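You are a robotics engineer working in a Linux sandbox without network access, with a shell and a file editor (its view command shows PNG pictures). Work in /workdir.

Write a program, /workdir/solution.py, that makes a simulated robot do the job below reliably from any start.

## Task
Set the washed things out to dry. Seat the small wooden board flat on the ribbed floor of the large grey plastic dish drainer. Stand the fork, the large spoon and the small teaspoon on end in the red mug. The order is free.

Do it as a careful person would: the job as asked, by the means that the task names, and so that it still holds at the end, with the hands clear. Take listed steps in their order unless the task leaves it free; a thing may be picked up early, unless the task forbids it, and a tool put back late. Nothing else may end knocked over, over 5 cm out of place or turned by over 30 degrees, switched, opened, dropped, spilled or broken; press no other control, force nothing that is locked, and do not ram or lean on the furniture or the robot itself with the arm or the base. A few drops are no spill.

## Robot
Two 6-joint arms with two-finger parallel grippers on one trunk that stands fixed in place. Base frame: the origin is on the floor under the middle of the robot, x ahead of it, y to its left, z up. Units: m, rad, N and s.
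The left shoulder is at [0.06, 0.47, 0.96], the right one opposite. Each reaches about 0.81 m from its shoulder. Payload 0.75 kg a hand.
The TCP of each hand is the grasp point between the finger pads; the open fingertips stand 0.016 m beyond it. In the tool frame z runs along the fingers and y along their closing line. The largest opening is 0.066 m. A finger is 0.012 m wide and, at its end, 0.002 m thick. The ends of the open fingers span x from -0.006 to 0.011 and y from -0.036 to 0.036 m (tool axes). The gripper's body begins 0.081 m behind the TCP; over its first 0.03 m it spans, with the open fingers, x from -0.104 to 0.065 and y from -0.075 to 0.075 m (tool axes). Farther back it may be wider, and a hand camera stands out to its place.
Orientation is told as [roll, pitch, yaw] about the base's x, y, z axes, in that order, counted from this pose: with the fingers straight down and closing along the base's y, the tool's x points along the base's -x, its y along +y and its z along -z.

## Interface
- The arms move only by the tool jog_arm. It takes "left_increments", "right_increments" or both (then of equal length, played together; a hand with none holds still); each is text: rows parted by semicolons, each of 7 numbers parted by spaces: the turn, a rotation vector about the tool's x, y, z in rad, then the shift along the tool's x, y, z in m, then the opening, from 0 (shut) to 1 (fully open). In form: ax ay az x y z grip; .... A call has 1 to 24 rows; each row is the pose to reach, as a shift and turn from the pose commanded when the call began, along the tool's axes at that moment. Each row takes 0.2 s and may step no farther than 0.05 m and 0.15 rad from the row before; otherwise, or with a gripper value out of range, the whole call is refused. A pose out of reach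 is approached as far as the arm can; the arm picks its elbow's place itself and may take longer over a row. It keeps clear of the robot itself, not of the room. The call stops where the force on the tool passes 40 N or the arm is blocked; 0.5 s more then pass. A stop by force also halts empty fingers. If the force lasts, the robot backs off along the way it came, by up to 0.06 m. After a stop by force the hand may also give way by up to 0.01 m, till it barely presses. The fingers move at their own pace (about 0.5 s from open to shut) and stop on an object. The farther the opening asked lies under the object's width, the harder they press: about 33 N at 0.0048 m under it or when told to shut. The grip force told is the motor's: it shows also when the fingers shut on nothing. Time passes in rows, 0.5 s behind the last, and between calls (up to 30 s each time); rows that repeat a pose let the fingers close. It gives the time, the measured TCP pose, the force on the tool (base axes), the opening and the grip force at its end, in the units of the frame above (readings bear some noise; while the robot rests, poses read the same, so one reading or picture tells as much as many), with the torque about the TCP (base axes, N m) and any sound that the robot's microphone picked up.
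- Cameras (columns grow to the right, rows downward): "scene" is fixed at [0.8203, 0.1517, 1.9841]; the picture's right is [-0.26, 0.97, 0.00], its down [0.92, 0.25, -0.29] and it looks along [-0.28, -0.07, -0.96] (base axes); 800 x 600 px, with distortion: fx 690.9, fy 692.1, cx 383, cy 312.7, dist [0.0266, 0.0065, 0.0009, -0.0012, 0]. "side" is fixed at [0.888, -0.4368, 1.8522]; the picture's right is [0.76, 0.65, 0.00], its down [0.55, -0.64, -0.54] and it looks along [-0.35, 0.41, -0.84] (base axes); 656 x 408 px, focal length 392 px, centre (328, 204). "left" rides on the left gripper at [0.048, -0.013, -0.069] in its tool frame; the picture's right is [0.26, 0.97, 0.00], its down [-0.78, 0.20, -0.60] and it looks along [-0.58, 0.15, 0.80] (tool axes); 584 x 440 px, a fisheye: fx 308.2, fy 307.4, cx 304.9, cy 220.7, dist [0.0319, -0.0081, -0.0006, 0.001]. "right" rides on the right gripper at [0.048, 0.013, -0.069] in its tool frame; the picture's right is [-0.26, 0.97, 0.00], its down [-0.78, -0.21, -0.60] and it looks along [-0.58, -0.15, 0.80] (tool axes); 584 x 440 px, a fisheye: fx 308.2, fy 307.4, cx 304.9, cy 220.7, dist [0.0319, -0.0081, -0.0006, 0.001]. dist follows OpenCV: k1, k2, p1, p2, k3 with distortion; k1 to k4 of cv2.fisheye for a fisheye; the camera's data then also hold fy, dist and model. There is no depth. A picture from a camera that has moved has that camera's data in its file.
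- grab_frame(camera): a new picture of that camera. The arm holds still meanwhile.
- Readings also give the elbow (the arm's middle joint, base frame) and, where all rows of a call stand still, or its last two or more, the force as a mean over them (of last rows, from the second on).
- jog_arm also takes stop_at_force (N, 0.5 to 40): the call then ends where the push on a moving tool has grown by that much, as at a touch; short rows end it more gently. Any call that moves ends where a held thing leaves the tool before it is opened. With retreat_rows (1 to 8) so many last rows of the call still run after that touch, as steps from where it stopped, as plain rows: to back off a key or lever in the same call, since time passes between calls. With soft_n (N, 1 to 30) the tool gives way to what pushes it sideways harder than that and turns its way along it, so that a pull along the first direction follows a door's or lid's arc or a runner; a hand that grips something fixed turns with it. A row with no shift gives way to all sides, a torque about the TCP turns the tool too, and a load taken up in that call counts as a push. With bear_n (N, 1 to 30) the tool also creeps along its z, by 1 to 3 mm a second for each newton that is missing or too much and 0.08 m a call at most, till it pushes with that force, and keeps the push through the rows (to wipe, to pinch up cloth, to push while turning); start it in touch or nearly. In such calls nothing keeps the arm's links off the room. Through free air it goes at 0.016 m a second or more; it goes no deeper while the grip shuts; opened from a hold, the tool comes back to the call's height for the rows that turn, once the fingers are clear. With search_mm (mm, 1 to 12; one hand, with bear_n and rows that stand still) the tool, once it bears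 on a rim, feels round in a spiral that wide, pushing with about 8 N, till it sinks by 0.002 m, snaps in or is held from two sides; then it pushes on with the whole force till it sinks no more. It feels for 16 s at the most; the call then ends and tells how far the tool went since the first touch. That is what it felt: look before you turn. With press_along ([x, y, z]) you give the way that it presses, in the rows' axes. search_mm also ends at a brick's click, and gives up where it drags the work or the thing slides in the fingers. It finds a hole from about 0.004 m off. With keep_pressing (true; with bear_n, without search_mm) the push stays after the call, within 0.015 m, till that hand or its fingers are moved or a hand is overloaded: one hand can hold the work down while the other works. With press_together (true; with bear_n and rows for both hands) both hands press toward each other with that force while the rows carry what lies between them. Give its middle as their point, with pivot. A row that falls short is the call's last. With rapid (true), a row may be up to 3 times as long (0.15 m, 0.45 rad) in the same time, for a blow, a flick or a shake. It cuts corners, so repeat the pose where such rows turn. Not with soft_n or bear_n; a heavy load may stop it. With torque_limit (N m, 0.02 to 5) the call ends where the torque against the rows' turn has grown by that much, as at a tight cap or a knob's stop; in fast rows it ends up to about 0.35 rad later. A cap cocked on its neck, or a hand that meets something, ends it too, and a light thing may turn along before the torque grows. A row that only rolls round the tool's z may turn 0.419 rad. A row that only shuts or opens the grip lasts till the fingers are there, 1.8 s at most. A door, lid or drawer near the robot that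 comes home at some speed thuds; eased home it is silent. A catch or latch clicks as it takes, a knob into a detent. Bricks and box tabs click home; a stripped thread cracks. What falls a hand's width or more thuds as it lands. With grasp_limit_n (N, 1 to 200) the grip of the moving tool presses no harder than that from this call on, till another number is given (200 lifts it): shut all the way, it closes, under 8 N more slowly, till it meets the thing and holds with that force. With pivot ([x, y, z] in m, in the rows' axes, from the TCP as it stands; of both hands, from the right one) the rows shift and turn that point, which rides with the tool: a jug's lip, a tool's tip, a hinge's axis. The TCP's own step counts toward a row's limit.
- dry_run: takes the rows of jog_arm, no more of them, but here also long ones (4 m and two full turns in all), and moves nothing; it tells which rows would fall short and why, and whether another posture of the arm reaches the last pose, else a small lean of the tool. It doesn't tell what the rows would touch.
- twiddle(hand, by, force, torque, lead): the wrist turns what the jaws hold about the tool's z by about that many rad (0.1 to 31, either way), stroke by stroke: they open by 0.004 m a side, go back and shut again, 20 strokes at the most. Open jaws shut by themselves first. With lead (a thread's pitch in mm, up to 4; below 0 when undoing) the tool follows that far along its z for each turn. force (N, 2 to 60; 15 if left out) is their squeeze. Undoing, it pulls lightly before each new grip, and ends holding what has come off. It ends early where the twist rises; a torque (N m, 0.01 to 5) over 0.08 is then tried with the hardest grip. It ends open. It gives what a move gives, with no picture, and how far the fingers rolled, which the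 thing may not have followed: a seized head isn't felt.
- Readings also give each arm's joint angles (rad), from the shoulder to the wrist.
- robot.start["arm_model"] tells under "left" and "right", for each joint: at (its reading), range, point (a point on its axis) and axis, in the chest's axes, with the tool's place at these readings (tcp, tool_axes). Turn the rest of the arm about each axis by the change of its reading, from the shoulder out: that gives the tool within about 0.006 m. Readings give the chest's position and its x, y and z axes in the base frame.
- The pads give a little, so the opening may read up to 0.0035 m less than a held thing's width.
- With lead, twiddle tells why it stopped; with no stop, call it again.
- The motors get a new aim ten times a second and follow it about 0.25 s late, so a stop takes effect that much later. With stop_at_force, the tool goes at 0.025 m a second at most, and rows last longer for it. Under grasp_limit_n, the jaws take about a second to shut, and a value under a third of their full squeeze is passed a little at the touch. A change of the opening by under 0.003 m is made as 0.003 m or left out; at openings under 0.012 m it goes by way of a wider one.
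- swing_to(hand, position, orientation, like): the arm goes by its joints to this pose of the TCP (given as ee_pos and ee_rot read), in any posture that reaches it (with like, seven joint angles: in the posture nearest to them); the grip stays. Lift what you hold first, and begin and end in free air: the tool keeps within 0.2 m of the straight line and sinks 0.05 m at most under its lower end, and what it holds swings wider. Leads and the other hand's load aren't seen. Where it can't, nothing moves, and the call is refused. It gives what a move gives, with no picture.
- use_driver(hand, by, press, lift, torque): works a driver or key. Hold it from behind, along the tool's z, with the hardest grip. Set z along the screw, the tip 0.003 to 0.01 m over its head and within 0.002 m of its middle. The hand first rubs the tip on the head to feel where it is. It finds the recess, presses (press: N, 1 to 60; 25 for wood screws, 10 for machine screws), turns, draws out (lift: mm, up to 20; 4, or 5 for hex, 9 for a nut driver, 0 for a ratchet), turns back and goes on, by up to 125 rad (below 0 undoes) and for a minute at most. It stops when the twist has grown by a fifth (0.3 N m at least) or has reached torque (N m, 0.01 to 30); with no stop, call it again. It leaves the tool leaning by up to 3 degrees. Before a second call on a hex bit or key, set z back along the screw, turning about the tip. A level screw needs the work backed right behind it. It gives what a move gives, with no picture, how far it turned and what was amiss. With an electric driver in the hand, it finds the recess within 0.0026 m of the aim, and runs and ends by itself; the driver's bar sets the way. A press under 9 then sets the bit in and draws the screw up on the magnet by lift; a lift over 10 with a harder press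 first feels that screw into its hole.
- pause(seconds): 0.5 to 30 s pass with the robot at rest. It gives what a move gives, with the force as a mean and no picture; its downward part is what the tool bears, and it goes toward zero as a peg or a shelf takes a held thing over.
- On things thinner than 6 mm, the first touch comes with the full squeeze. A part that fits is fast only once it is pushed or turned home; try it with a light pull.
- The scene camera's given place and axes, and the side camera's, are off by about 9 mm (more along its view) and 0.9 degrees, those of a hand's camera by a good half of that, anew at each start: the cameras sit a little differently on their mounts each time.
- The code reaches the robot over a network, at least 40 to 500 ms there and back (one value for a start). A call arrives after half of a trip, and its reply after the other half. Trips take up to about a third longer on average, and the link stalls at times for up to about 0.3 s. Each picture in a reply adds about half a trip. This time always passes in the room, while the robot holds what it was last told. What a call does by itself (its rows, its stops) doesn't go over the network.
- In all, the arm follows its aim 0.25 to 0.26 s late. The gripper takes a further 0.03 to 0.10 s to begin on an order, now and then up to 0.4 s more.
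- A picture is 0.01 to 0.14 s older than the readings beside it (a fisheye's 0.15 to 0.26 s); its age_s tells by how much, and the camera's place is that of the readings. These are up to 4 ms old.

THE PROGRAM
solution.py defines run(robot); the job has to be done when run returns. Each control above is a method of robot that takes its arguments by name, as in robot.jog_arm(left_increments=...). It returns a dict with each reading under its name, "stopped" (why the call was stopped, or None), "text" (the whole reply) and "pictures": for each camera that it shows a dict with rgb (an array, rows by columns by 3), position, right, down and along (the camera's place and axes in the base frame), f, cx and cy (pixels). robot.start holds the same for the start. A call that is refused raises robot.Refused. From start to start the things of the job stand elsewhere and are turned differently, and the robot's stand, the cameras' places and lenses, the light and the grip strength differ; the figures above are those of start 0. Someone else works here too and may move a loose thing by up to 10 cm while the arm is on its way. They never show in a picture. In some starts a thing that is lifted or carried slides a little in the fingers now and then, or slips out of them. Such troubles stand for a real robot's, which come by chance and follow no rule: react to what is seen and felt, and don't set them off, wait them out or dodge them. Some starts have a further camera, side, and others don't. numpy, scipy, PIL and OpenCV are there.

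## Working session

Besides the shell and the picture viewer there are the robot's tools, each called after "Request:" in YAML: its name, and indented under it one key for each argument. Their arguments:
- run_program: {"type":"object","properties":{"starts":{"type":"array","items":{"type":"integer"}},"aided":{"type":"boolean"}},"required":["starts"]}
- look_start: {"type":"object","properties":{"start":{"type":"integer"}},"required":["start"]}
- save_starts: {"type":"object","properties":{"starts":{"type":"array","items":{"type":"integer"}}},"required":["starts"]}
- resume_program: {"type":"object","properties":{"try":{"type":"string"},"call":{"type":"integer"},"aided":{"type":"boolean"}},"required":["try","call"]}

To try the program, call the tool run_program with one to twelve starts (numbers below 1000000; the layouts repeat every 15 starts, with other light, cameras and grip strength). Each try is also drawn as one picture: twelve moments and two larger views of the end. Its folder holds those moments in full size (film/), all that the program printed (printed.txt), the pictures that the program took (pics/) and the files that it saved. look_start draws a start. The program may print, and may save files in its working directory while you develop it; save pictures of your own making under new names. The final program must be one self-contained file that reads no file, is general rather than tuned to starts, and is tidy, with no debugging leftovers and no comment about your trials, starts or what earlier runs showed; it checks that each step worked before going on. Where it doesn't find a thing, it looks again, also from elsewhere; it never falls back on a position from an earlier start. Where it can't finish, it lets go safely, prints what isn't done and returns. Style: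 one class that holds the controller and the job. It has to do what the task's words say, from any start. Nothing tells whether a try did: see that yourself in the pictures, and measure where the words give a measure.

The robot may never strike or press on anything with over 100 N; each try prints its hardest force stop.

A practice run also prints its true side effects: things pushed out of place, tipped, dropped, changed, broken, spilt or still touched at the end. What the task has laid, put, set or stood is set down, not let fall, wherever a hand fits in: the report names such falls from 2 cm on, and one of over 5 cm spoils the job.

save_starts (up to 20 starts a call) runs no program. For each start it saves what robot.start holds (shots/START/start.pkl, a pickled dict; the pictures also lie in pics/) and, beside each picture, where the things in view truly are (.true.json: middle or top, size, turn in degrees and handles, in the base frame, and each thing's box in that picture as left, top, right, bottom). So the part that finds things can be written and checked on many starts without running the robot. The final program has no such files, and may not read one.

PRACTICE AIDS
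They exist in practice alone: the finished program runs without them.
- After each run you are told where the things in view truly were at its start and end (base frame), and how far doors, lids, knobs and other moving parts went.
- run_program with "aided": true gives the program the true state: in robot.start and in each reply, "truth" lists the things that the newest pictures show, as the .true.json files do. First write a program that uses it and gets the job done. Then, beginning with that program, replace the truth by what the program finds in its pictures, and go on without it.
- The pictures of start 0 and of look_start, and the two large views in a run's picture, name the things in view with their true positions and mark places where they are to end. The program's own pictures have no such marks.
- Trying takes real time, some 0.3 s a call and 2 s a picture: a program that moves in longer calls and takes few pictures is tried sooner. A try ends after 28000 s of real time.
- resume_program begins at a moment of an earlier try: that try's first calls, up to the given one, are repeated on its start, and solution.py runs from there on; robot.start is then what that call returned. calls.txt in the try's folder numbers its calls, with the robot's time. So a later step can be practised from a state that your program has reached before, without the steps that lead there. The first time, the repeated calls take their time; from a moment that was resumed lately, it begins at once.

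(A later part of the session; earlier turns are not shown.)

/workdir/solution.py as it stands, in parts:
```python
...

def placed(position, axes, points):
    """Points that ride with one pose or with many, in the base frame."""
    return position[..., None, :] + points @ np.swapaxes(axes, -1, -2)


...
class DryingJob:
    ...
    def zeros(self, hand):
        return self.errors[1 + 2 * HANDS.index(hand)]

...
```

View /tmp/a59.png

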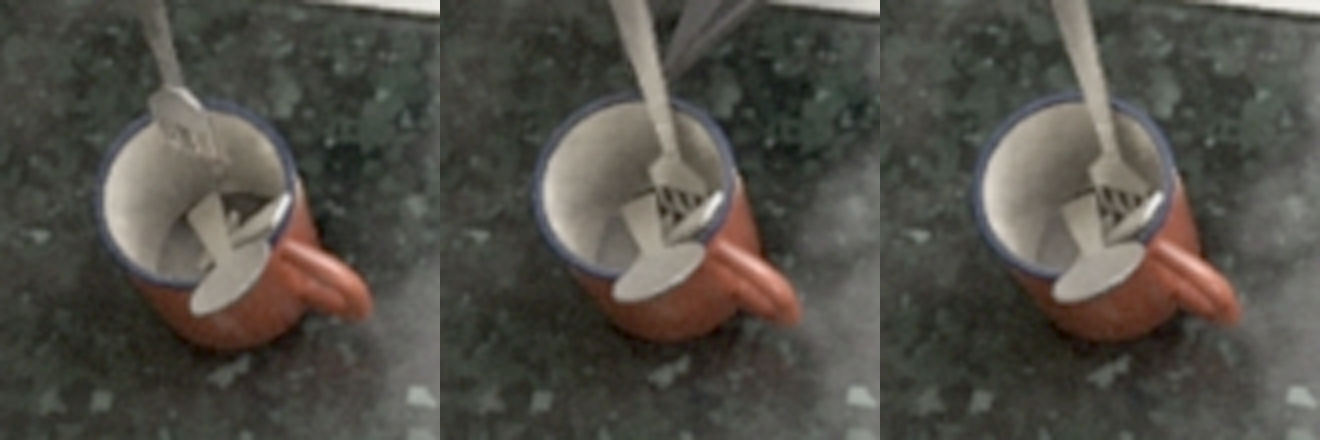

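```bash
cd /workdir && python3 - <<'E'
import cv2,glob,numpy as np,os
def strip(run,box,idx=None,s=1.0):
    ps=sorted(glob.glob(f'runs/{run}/pics/*_scene.png'))
    out=[]
    for p in ps:
        im=cv2.imread(p)[box[1]:box[3],box[0]:box[2]]
        im=np.clip(255*(im/255.)**0.75,0,255).astype('uint8').copy()
        cv2.putText(im,run[-2:]+':'+os.path.basename(p)[:3],(3,14),cv2.FONT_HERSHEY_SIMPLEX,0.5,(0,255,255),1)
        out.append(im)
    return out
for run in ['030_start55','030_start59','030_start60','029_start52','029_start54']:
    o=strip(run,(70,170,410,380))
    o=[o[1]]+o[-13:]+[]
    o=o[:1]+o[1:]
    while len(o)%4: o.append(np.zeros_like(o[0]))
    cv2.imwrite(f'/tmp/s_{run[-2:]}.png',np.vstack([np.hstack(o[i:i+4]) for i in range(0,len(o),4)]))
E
```

```text
(no output)
```

View /tmp/s_55.png

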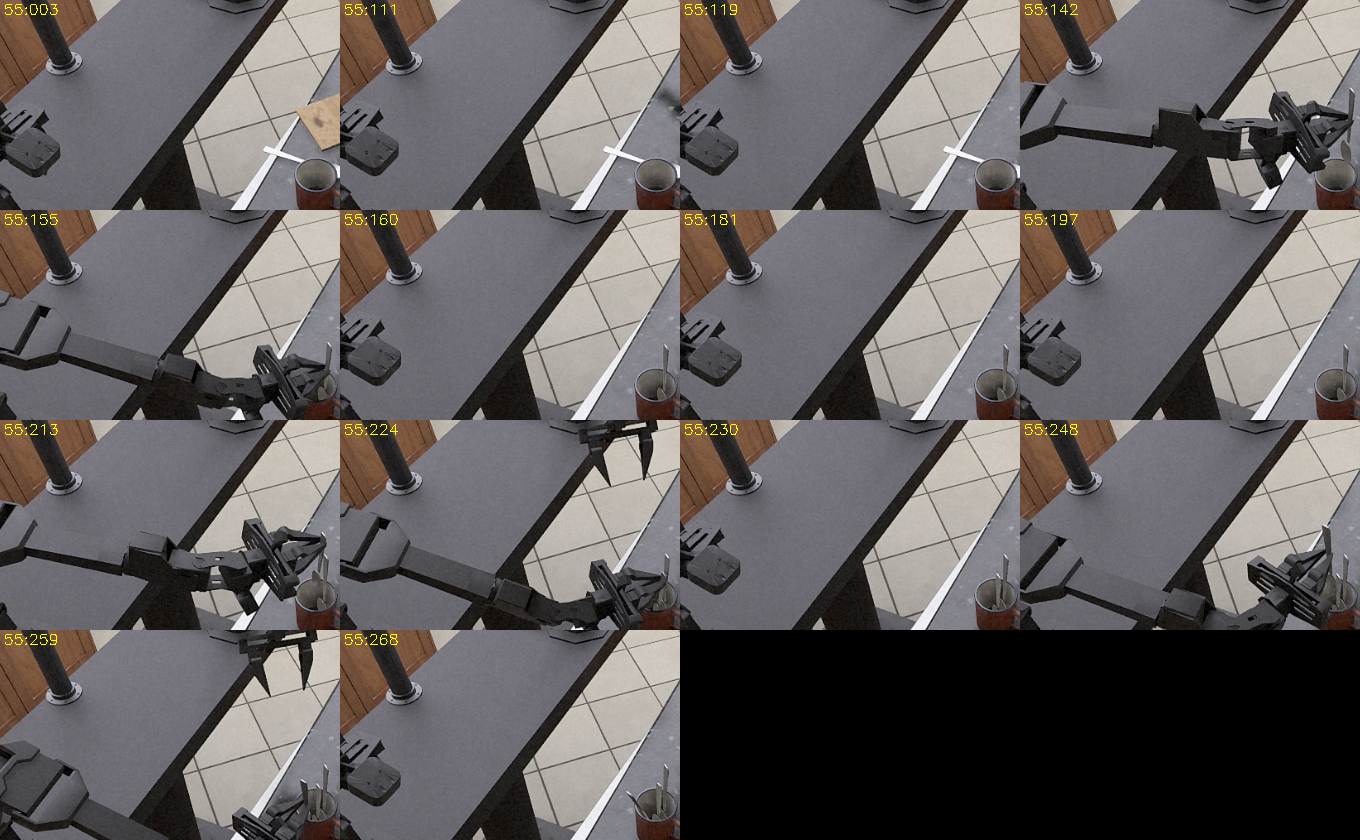

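View /tmp/s_59.png

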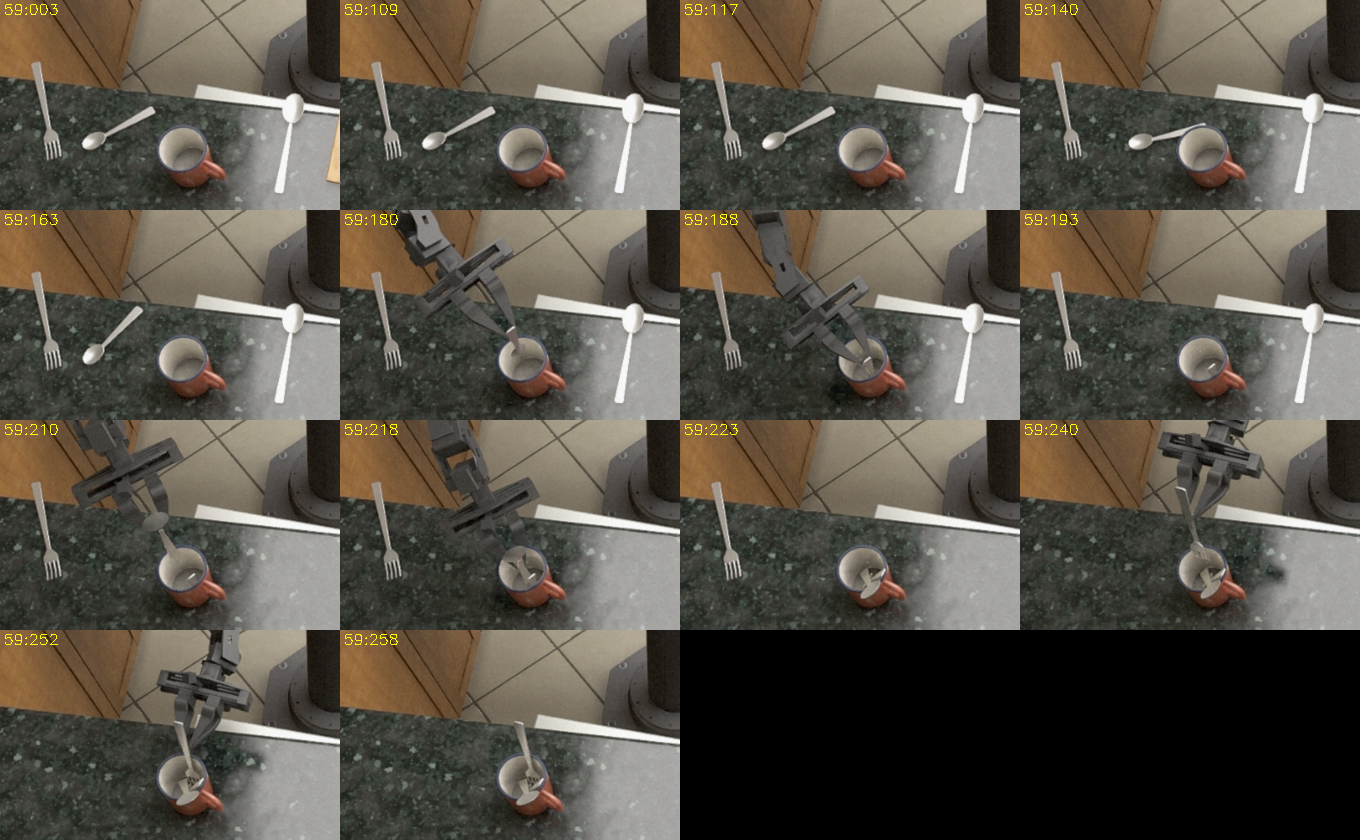

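View /tmp/s_60.png

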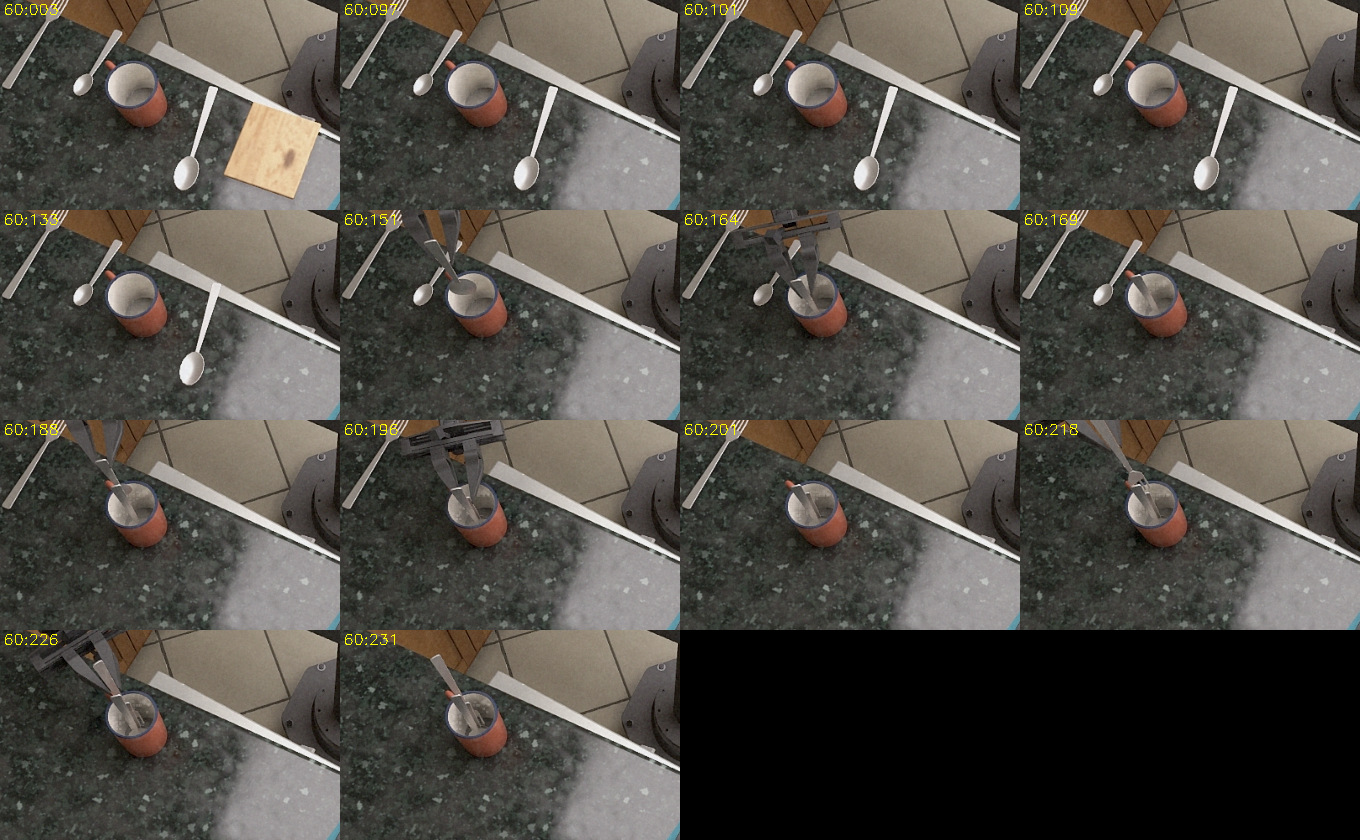

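```bash
cd /workdir && python3 - <<'E'
import cv2,glob,numpy as np,os
rows=[]
def tiles(run,names):
    out=[]
    for p in names:
        im=cv2.imread(p)
        im=cv2.resize(im,(400,300),interpolation=cv2.INTER_AREA)
        im=np.clip(255*(im/255.)**0.75,0,255).astype('uint8').copy()
        cv2.putText(im,run[-2:]+':'+os.path.basename(p)[:3],(3,14),cv2.FONT_HERSHEY_SIMPLEX,0.5,(0,255,255),1)
        out.append(im)
    return out
for run in ['030_start55','029_start52','029_start54']:
    print(run,[os.path.basename(p)[:-4] for p in sorted(glob.glob(f'runs/{run}/pics/*.png')) if int(os.path.basename(p)[:3])>95])
o=tiles('030_start55',[f'runs/030_start55/pics/{n}_scene.png' for n in ['160','181','197','230']])
cv2.imwrite('/tmp/s55.png',np.hstack(o))
E
```

```text
030_start55 ['099_scene', '101_scene', '107_scene', '111_scene', '119_scene', '123_left', '127_right', '130_right', '142_scene', '155_scene', '160_scene', '164_right', '167_right', '181_scene', '184_right', '187_right', '197_scene', '200_right', '203_right', '213_scene', '216_left', '224_scene', '230_scene', '233_right', '236_right', '248_scene', '251_left', '259_scene', '262_left', '268_scene']
029_start52 ['096_scene', '099_scene', '105_scene', '107_scene', '115_scene', '118_left', '124_right', '128_right', '133_scene', '137_right', '141_right', '153_scene', '161_scene', '166_scene', '170_right', '173_right', '189_scene', '192_right', '196_right', '208_scene', '216_scene', '221_scene', '224_right', '227_right', '237_scene', '245_scene', '251_scene']
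029_start54 ['097_scene', '099_scene', '107_scene', '111_left', '115_right', '118_right', '123_scene', '126_right', '130_right', '140_scene', '148_scene', '153_scene', '156_right', '162_right', '173_scene', '181_scene', '186_scene', '189_right', '192_right', '202_scene', '210_scene', '216_scene']
```

View /tmp/s55.png

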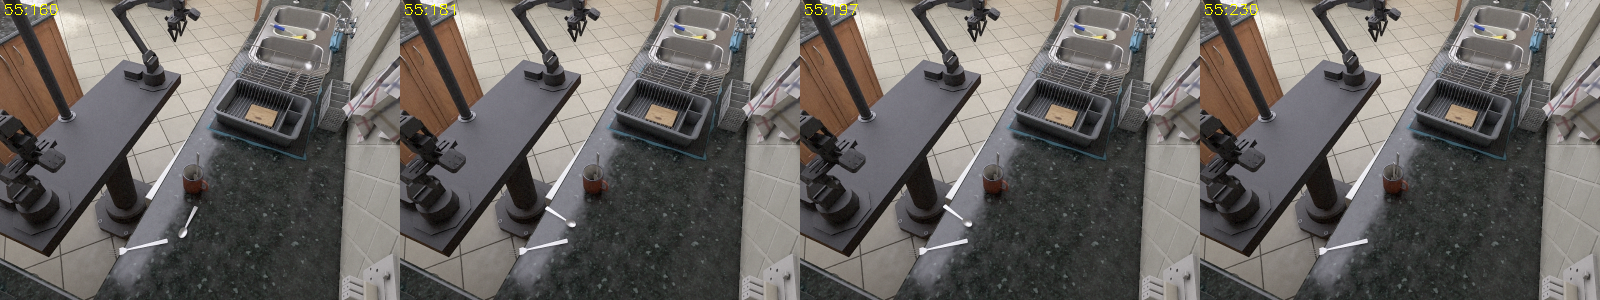

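```bash
cd /workdir && python3 - <<'E'
import cv2,numpy as np,os
def tiles(run,ns):
    out=[]
    for n in ns:
        im=cv2.imread(f'runs/{run}/pics/{n}_scene.png')
        im=cv2.resize(im,(600,450),interpolation=cv2.INTER_AREA)
        im=np.clip(255*(im/255.)**0.75,0,255).astype('uint8').copy()
        cv2.putText(im,run[-2:]+':'+n,(3,14),cv2.FONT_HERSHEY_SIMPLEX,0.5,(0,255,255),1)
        out.append(im)
    return np.hstack(out)
cv2.imwrite('/tmp/s5254.png',np.vstack([tiles('029_start52',['115','133']),tiles('029_start54',['107','123'])]))
E
```

```text
(no output)
```

View /tmp/s5254.png

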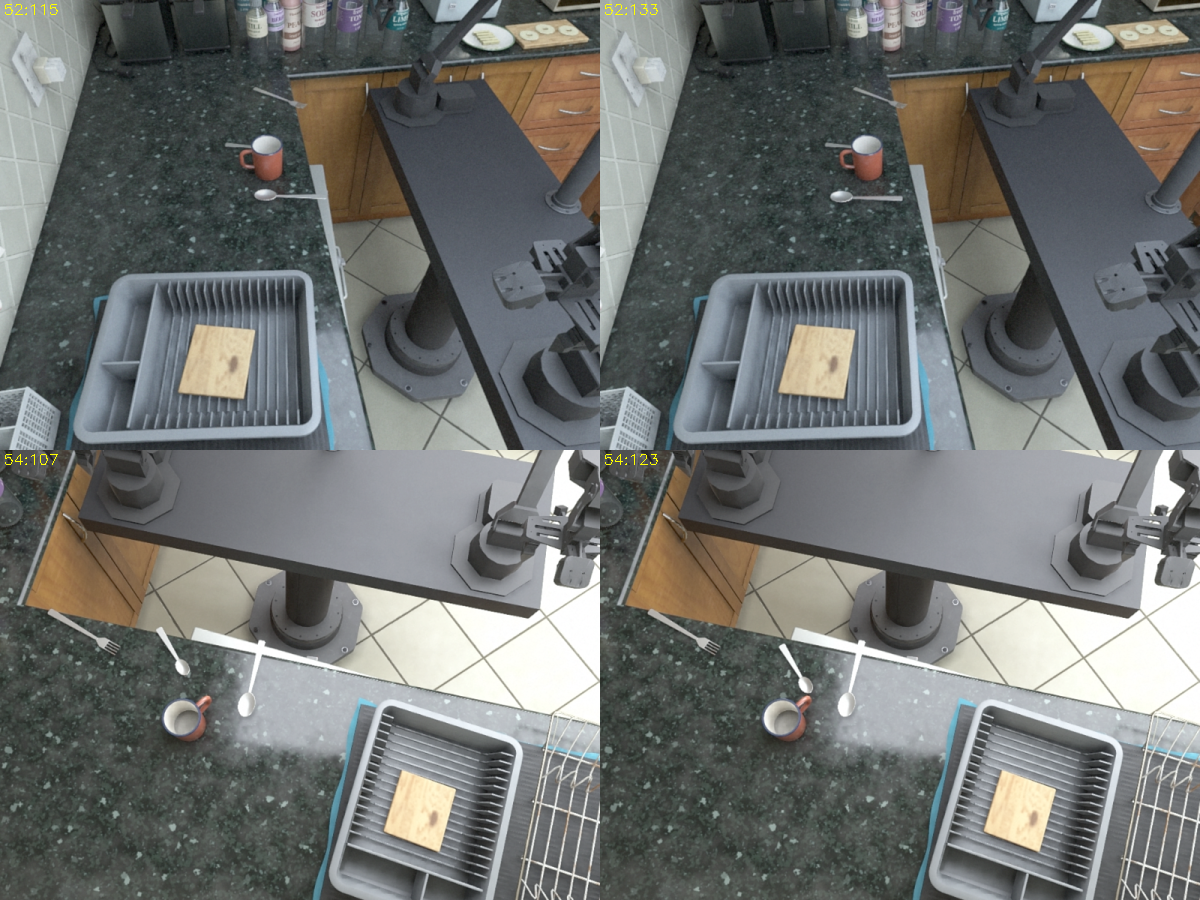

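Request:
run_program:
  starts: [61,62,63]

```text
start 61: the program ran to its end; ended at 416 s after 232 calls; force stops 0; side effects: none; picture: runs/031_start61/film.png
truly, at the start (base frame, m): small board middle [0.538, 0.039, 0.904], turned 160.0 degrees; plastic dish drainer top [0.702, 0.315, 0.92], turned -96.0 degrees; teaspoon middle [0.561, -0.303, 0.904], turned 76.0 degrees; mug top [0.522, -0.192, 0.905], turned -167.0 degrees; fork middle [0.544, -0.424, 0.904], turned -118.0 degrees; dessert spoon middle [0.52, -0.1, 0.904], turned -90.0 degrees; mug middle [0.505, -0.196, 0.946], turned -167.0 degrees; dishwasher power button middle [0.404, -0.225, 0.776], slid to -0.0 (shut 0.0, open 0.003); dishwasher programme dial middle [0.414, 0.02, 0.772], turned to -0.0 degrees (shut 0.0, open 120.0); dishwasher start button middle [0.407, -0.18, 0.753], slid to -0.0 (shut 0.0, open 0.003); dishwasher half load button middle [0.409, -0.142, 0.753], slid to -0.0 (shut 0.0, open 0.003); dishwasher cancel button middle [0.412, -0.105, 0.753], slid to -0.0 (shut 0.0, open 0.003)
truly, at the end (base frame, m): small board middle [0.733, 0.319, 0.924], turned 177.0 degrees; plastic dish drainer top [0.702, 0.315, 0.92], turned -96.0 degrees; teaspoon middle [0.536, -0.183, 0.972], turned 110.0 degrees; mug top [0.522, -0.192, 0.905], turned -167.0 degrees; fork middle [0.496, -0.215, 1.0], turned 126.0 degrees; dessert spoon middle [0.549, -0.182, 0.997], turned 108.0 degrees; mixer bottle middle [0.237, -0.786, 1.056], turned -140.0 degrees; sports bottle middle [0.08, -0.76, 1.001], turned -170.0 degrees; mixer bottle cap middle [0.347, -0.838, 1.208], turned -152.0 degrees; mixer bottle middle [0.347, -0.838, 1.056], turned -152.0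 degrees; mixer bottle middle [0.11, -0.87, 1.056], turned -160.0 degrees; sports bottle cap middle [0.487, -0.821, 1.106], turned -145.0 degrees; sports bottle cap middle [0.546, -0.785, 1.106], turned 150.0 degrees; mug middle [0.505, -0.196, 0.946], turned -167.0 degrees
truly, parts that move: dishwasher power button slides from 0 (shut) to 3 (open) mm: -0 at the start, -0 to -0 on the way, -0 at the end; dishwasher programme dial turns from 0 (shut) to 120 (open) degrees: -0 at the start, -0 to -0 on the way, -0 at the end; dishwasher start button slides from 0 (shut) to 3 (open) mm: -0 at the start, -0 to -0 on the way, -0 at the end; dishwasher half load button slides from 0 (shut) to 3 (open) mm: -0 at the start, -0 to -0 on the way, -0 at the end; dishwasher cancel button slides from 0 (shut) to 3 (open) mm: -0 at the start, -0 to -0 on the way, -0 at the end; dishwasher door turns from 0 (shut) to 88 (open) degrees: -0 at the start, -0 to -0 on the way, -0 at the end
Setback: the board isn't where it was
Done: the board and the cutlery are set out to dry.

start 62: the program ran to its end; ended at 410 s after 225 calls; force stops 0; side effects: none; picture: runs/031_start62/film.png
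truly, at the start (base frame, m): small board middle [0.524, 0.042, 0.904], turned -30.0 degrees; plastic dish drainer top [0.702, 0.315, 0.92], turned -96.0 degrees; teaspoon middle [0.613, -0.311, 0.904], turned 110.0 degrees; mug top [0.51, -0.21, 0.905], turned 0.0 degrees; fork middle [0.524, -0.45, 0.904], turned 143.0 degrees; dessert spoon middle [0.639, -0.102, 0.904], turned 101.0 degrees; mug middle [0.527, -0.21, 0.946], turned 0.0 degrees; dishwasher power button middle [0.404, -0.225, 0.776], slid to -0.0 (shut 0.0, open 0.003); dishwasher start button middle [0.407, -0.18, 0.753], slid to -0.0 (shut 0.0, open 0.003); dishwasher half load button middle [0.409, -0.142, 0.753], slid to -0.0 (shut 0.0, open 0.003); plastic dish drainer middle [0.732, 0.312, 0.949], turned -96.0 degrees; dishwasher cancel button middle [0.412, -0.105, 0.753], slid to -0.0 (shut 0.0, open 0.003); draining mat middle [0.755, 0.46, 0.906], turned -92.0 degrees; drip towel middle [0.755, 0.46, 0.902], turned -92.0 degrees; wire dish rack middle [0.732, 0.668, 0.948], turned -96.0 degrees
truly, at the end (base frame, m): small board middle [0.733, 0.312, 0.924], turned -3.0 degrees; plastic dish drainer top [0.702, 0.315, 0.92], turned -96.0 degrees; teaspoon middle [0.524, -0.197, 0.968], turned 113.0 degrees; mug top [0.51, -0.21, 0.905], turned 0.0 degrees; fork middle [0.495, -0.24, 1.002], turned 156.0 degrees; dessert spoon middle [0.532, -0.21, 0.986], turned -55.0 degrees; mixer bottle middle [0.237, -0.786, 1.056], turned -140.0 degrees; sports bottle middle [0.08, -0.76, 1.001], turned -170.0 degrees; mixer bottle middle [0.347, -0.838, 1.056], turned -152.0 degrees; mug middle [0.527, -0.21, 0.946], turned 0.0 degrees; sports bottle cap middle [0.487, -0.821, 1.106],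 turned -145.0 degrees; drink bottle cap middle [0.427, -0.858, 1.127], turned -150.0 degrees; mixer bottle middle [0.11, -0.87, 1.056], turned -160.0 degrees; sports bottle cap middle [0.547, -0.785, 1.106], turned 150.0 degrees
truly, parts that move: dishwasher power button slides from 0 (shut) to 3 (open) mm: -0 at the start, -0 to -0 on the way, -0 at the end; dishwasher start button slides from 0 (shut) to 3 (open) mm: -0 at the start, -0 to -0 on the way, -0 at the end; dishwasher half load button slides from 0 (shut) to 3 (open) mm: -0 at the start, -0 to -0 on the way, -0 at the end; dishwasher cancel button slides from 0 (shut) to 3 (open) mm: -0 at the start, -0 to -0 on the way, -0 at the end; dishwasher programme dial turns from 0 (shut) to 120 (open) degrees: -0 at the start, -0 to -0 on the way, -0 at the end
Done: the board and the cutlery are set out to dry.

start 63: the program ran to its end; ended at 338 s after 207 calls; force stops 0; side effects: none; picture: runs/031_start63/film.png
truly, at the start (base frame, m): small board middle [0.557, 0.042, 0.904], turned 71.0 degrees; plastic dish drainer top [0.702, 0.315, 0.92], turned -96.0 degrees; teaspoon middle [0.618, -0.287, 0.904], turned -94.0 degrees; mug top [0.489, -0.183, 0.905], turned 5.0 degrees; fork middle [0.565, -0.463, 0.904], turned -137.0 degrees; dessert spoon middle [0.538, -0.091, 0.904], turned -82.0 degrees; mug middle [0.506, -0.182, 0.946], turned 5.0 degrees; dishwasher power button middle [0.404, -0.225, 0.776], slid to -0.0 (shut 0.0, open 0.003); dishwasher start button middle [0.407, -0.18, 0.753], slid to -0.0 (shut 0.0, open 0.003); dishwasher half load button middle [0.409, -0.142, 0.753], slid to -0.0 (shut 0.0, open 0.003); dishwasher cancel button middle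 [0.412, -0.105, 0.753], slid to -0.0 (shut 0.0, open 0.003); dishwasher programme dial middle [0.414, 0.02, 0.772], turned to -0.0 degrees (shut 0.0, open 120.0)
truly, at the end (base frame, m): small board middle [0.72, 0.313, 0.924], turned 92.0 degrees; plastic dish drainer top [0.702, 0.315, 0.92], turned -96.0 degrees; teaspoon middle [0.503, -0.165, 0.971], turned 142.0 degrees; mug top [0.489, -0.183, 0.905], turned 5.0 degrees; fork middle [0.476, -0.214, 1.002], turned 159.0 degrees; dessert spoon middle [0.504, -0.167, 0.994], turned 143.0 degrees; sports bottle cap middle [0.08, -0.76, 1.106], turned -170.0 degrees; mixer bottle middle [0.237, -0.786, 1.056], turned -140.0 degrees; sports bottle middle [0.08, -0.76, 1.001], turned -170.0 degrees; mixer bottle middle [0.347, -0.838, 1.056], turned -152.0 degrees; sports bottle cap middle [0.487, -0.821, 1.106], turned -145.0 degrees; drink bottle cap middle [0.426, -0.858, 1.127], turned -150.0 degrees; mixer bottle middle [0.11, -0.87, 1.056], turned -160.0 degrees; mug middle [0.506, -0.182, 0.946], turned 5.0 degrees
truly, parts that move: dishwasher power button slides from 0 (shut) to 3 (open) mm: -0 at the start, -0 to -0 on the way, -0 at the end; dishwasher start button slides from 0 (shut) to 3 (open) mm: -0 at the start, -0 to -0 on the way, -0 at the end; dishwasher half load button slides from 0 (shut) to 3 (open) mm: -0 at the start, -0 to -0 on the way, -0 at the end; dishwasher cancel button slides from 0 (shut) to 3 (open) mm: -0 at the start, -0 to -0 on the way, -0 at the end; dishwasher programme dial turns from 0 (shut) to 120 (open) degrees: -0 at the start, -0 to -0 on the way, -0 at the end; dishwasher door turns from 0 (shut) to 88 (open) degrees: -0 at the start, -0 to -0 on the way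, -0 at the end
Done: the board and the cutlery are set out to dry.
```

```bash
cd /workdir && python3 - <<'E'
import cv2,glob,numpy as np,os,json
runs=sorted(glob.glob('runs/029_start*')+glob.glob('runs/030_start*')+glob.glob('runs/031_start*'))
mug={55:(.58,-.181),56:(.52,-.146),57:(.57,-.156),58:(.591,-.227),59:(.639,-.193),60:(.545,-.21),61:(.522,-.192),62:(.51,-.21),63:(.489,-.183)}
out=[]
for r in runs:
    p=sorted(glob.glob(r+'/pics/*_scene.png'))[-1]
    im=cv2.imread(p); j=json.load(open(p[:-4]+'.json'))
    P=np.array(j['position']);R=np.array([j['right'],j['down'],j['along']])
    pts=np.array([[x,y,z] for x in(.46,.86) for y in(-.32,.5) for z in(.9,1.05)])
    c=(pts-P)@R.T; uv=c[:,:2]/c[:,2:]*j['f']+[j['cx'],j['cy']]
    lo=np.maximum(uv.min(0),0).astype(int);hi=np.minimum(uv.max(0),[im.shape[1],im.shape[0]]).astype(int)
    t=im[lo[1]:hi[1],lo[0]:hi[0]]
    s=min(480/t.shape[1],340/t.shape[0]); t=cv2.resize(t,None,fx=s,fy=s,interpolation=cv2.INTER_CUBIC)
    T=np.zeros((340,480,3),'uint8');T[:t.shape[0],:t.shape[1]]=np.clip(255*(t[:340,:480]/255.)**0.75,0,255)
    cv2.putText(T,r[-2:],(3,18),cv2.FONT_HERSHEY_SIMPLEX,0.7,(0,255,255),2)
    out.append(T)
cv2.imwrite('/tmp/ends.png',np.vstack([np.hstack(out[i:i+3]) for i in range(0,15,3)]))
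E
md5sum solution.py runs/029_start49/solution.py runs/031_start63/solution.py; grep -n "^class \|^def \|^import\|^from" solution.py | head -60; grep -n -i "open(\|imread\|imwrite\|pickle\|truth\|np.load\|trial\|start [0-9]" solution.py; for r in runs/029_* runs/030_* runs/031_*; do echo "$r: $(tr '\n' '|' < $r/printed.txt | cut -c1-150)"; done
```

```text
66e4d8e310b44e4019fc78132f8f942d  solution.py
66e4d8e310b44e4019fc78132f8f942d  runs/029_start49/solution.py
66e4d8e310b44e4019fc78132f8f942d  runs/031_start63/solution.py
6:from itertools import product
7:from types import SimpleNamespace as Record
9:import cv2
10:import numpy as np
11:from scipy.optimize import least_squares, minimize
12:from scipy.spatial.transform import Rotation
83:def about(axis, angle):
94:def turn(vector):
98:def turn_between(axes, goal):
103:def wrap(angle):
107:def along(heading):
111:def norm(vectors):
115:def apply(axes, vectors):
119:def placed(position, axes, points):
124:def grid(*values):
129:def tool_axes(heading, tilt, roll=0.0, lean=0.0):
134:def euler(axes):
141:def elbow_of(hand, q):
145:def forward(hand, q):
152:def inverse(hand, position, axes, flip):
169:def nearest(hand, position, axes, like):
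175:def comfortable(q, margin=0.15):
180:def smooth(q, then):
185:def effort(q, then):
190:def paced(hand, q, goal):
198:def bearing(hand, point):
202:def hovering(axes):
207:def leaving(axes):
212:def finger_points(opening):
221:def box_points(low, high, spacing):
230:def box_distance(points, pose, half, top):
236:def rod_distance(points, start, end, radius):
241:def arm_distance(points, hand, q):
251:def other(hand):
255:def step_distance(beside, above):
260:def length_of(name):
264:def ends_of(name, pose):
269:def skeleton(name, pose):
277:def rod_points(rods):
281:def footprint(name, pose):
292:def carried(position, axes, pose, new_pose):
298:def project(view, points):
316:def top_view(view, image, box, height, step):
331:def blur(image, seen, sigma):
336:def brightness(view):
340:def whiteness(view):
344:def warmth(view):
348:def redness(view):
354:def sample(image, pixels):
358:def slopes(view, image, box, height, step):
368:def contour(corners, spacing):
378:def rounded_box(half, radius):
383:def outline_of(name):
410:def around(pose, reach):
414:def search(outline, view, box, headings, level):
431:def refine(outline, view, pose, level):
460:def fits_of(outline, view, box, headings, level):
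467:def grain(view, box, step):
476:class Setback(Exception):
480:class Refusal(Setback):
runs/029_start49: Done: the board and the cutlery are set out to dry.|
runs/029_start50: Done: the board and the cutlery are set out to dry.|
runs/029_start51: Done: the board and the cutlery are set out to dry.|
runs/029_start52: Setback: the large spoon isn't where it was|Done: the board and the cutlery are set out to dry.|
runs/029_start53: Done: the board and the cutlery are set out to dry.|
runs/029_start54: Setback: the teaspoon isn't where it was|Done: the board and the cutlery are set out to dry.|
runs/030_start55: Setback: stopped in row 7 (right hand): the held thing left the tool; the commanded pose is now the measured one|Done: the board and the cutlery are s
runs/030_start56: Done: the board and the cutlery are set out to dry.|
runs/030_start57: Done: the board and the cutlery are set out to dry.|
runs/030_start58: Done: the board and the cutlery are set out to dry.|
runs/030_start59: Setback: stopped in row 6 (right hand): the held thing left the tool; the commanded pose is now the measured one|Done: the board and the cutlery are s
runs/030_start60: Setback: stopped in row 7 (right hand): the held thing left the tool; the commanded pose is now the measured one|Done: the board and the cutlery are s
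runs/031_start61: Setback: the board isn't where it was|Done: the board and the cutlery are set out to dry.|
runs/031_start62: Done: the board and the cutlery are set out to dry.|
runs/031_start63: Done: the board and the cutlery are set out to dry.|
```

View /tmp/ends.png

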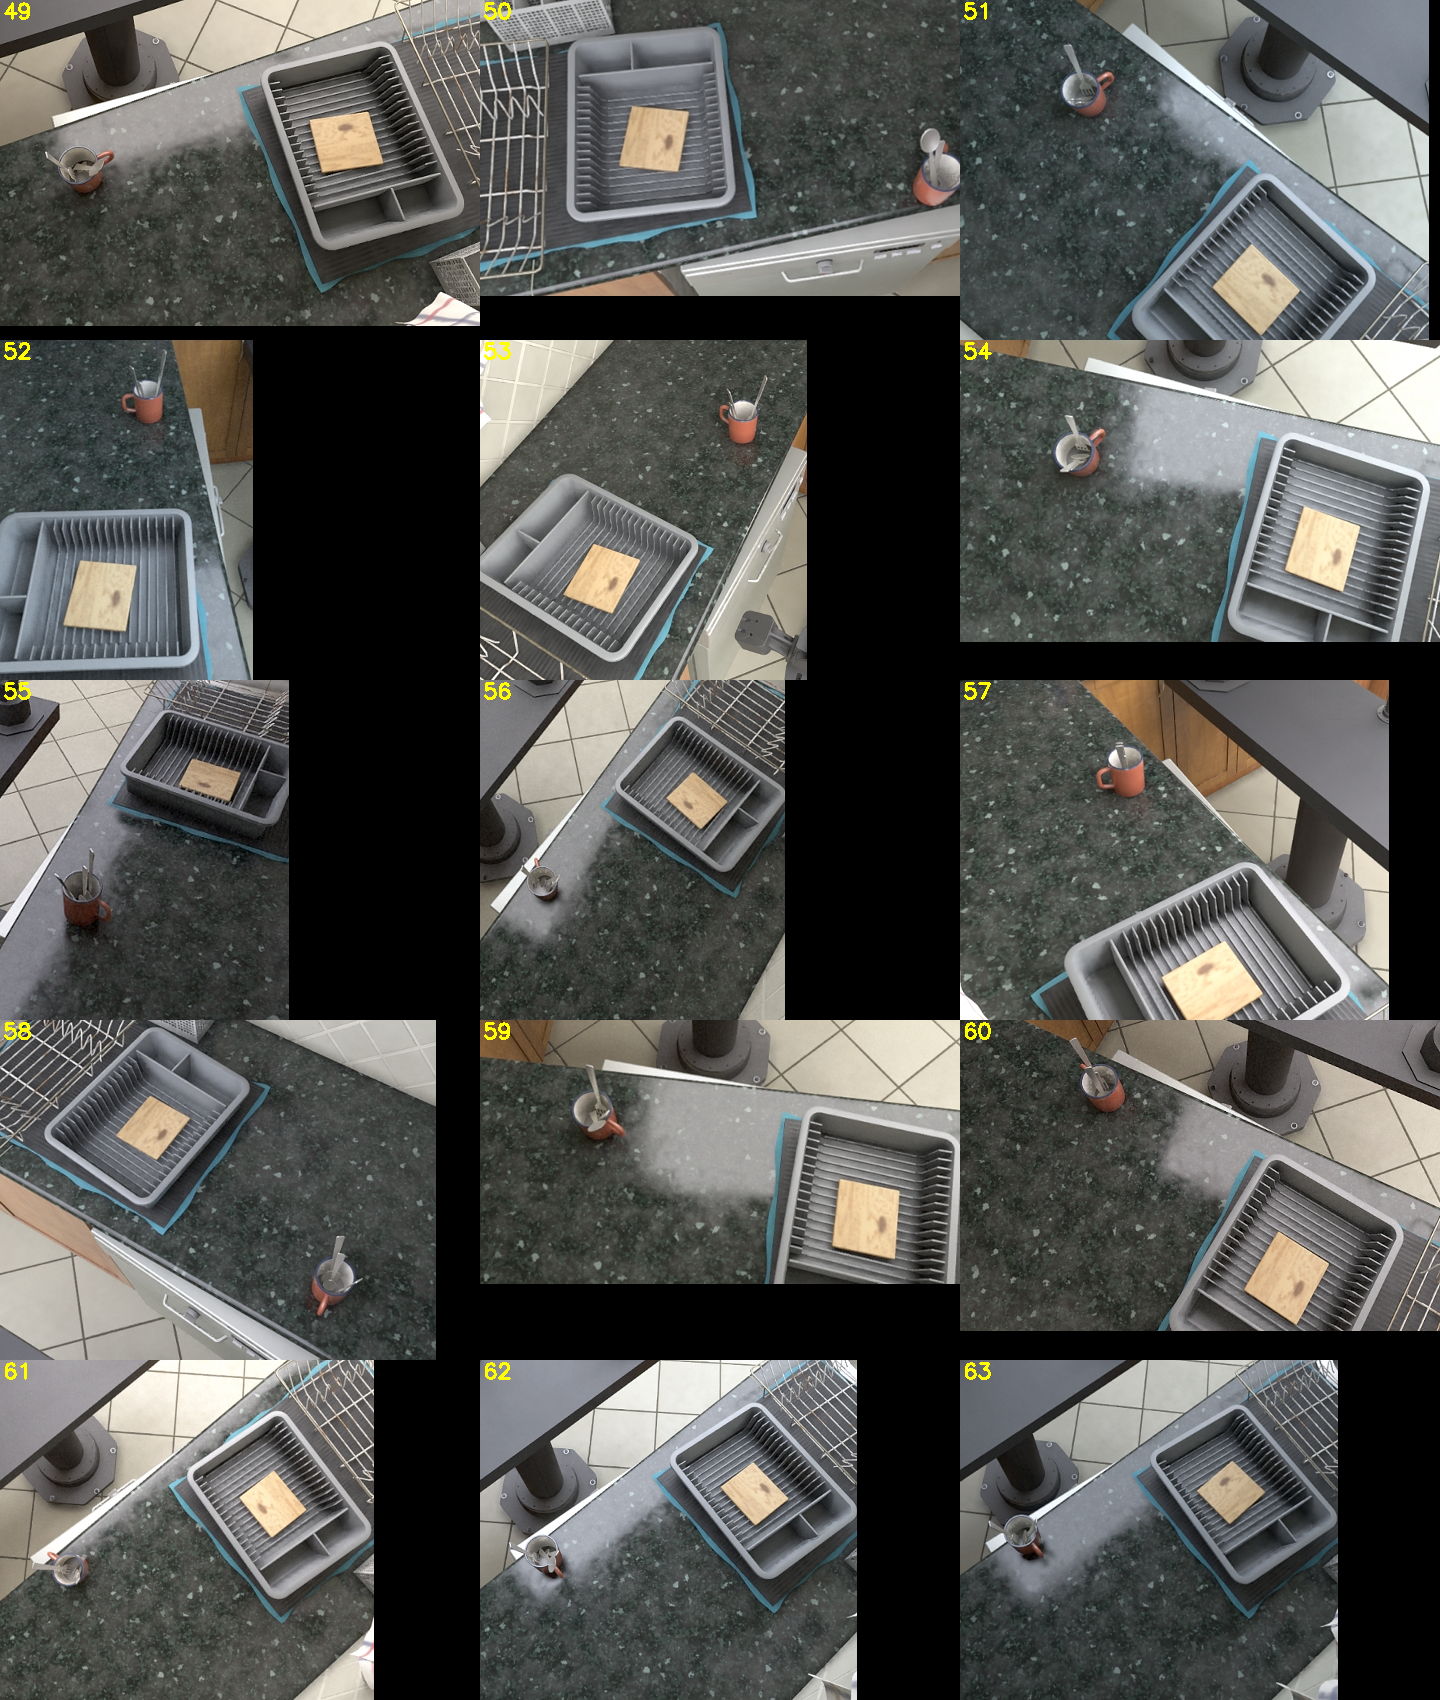

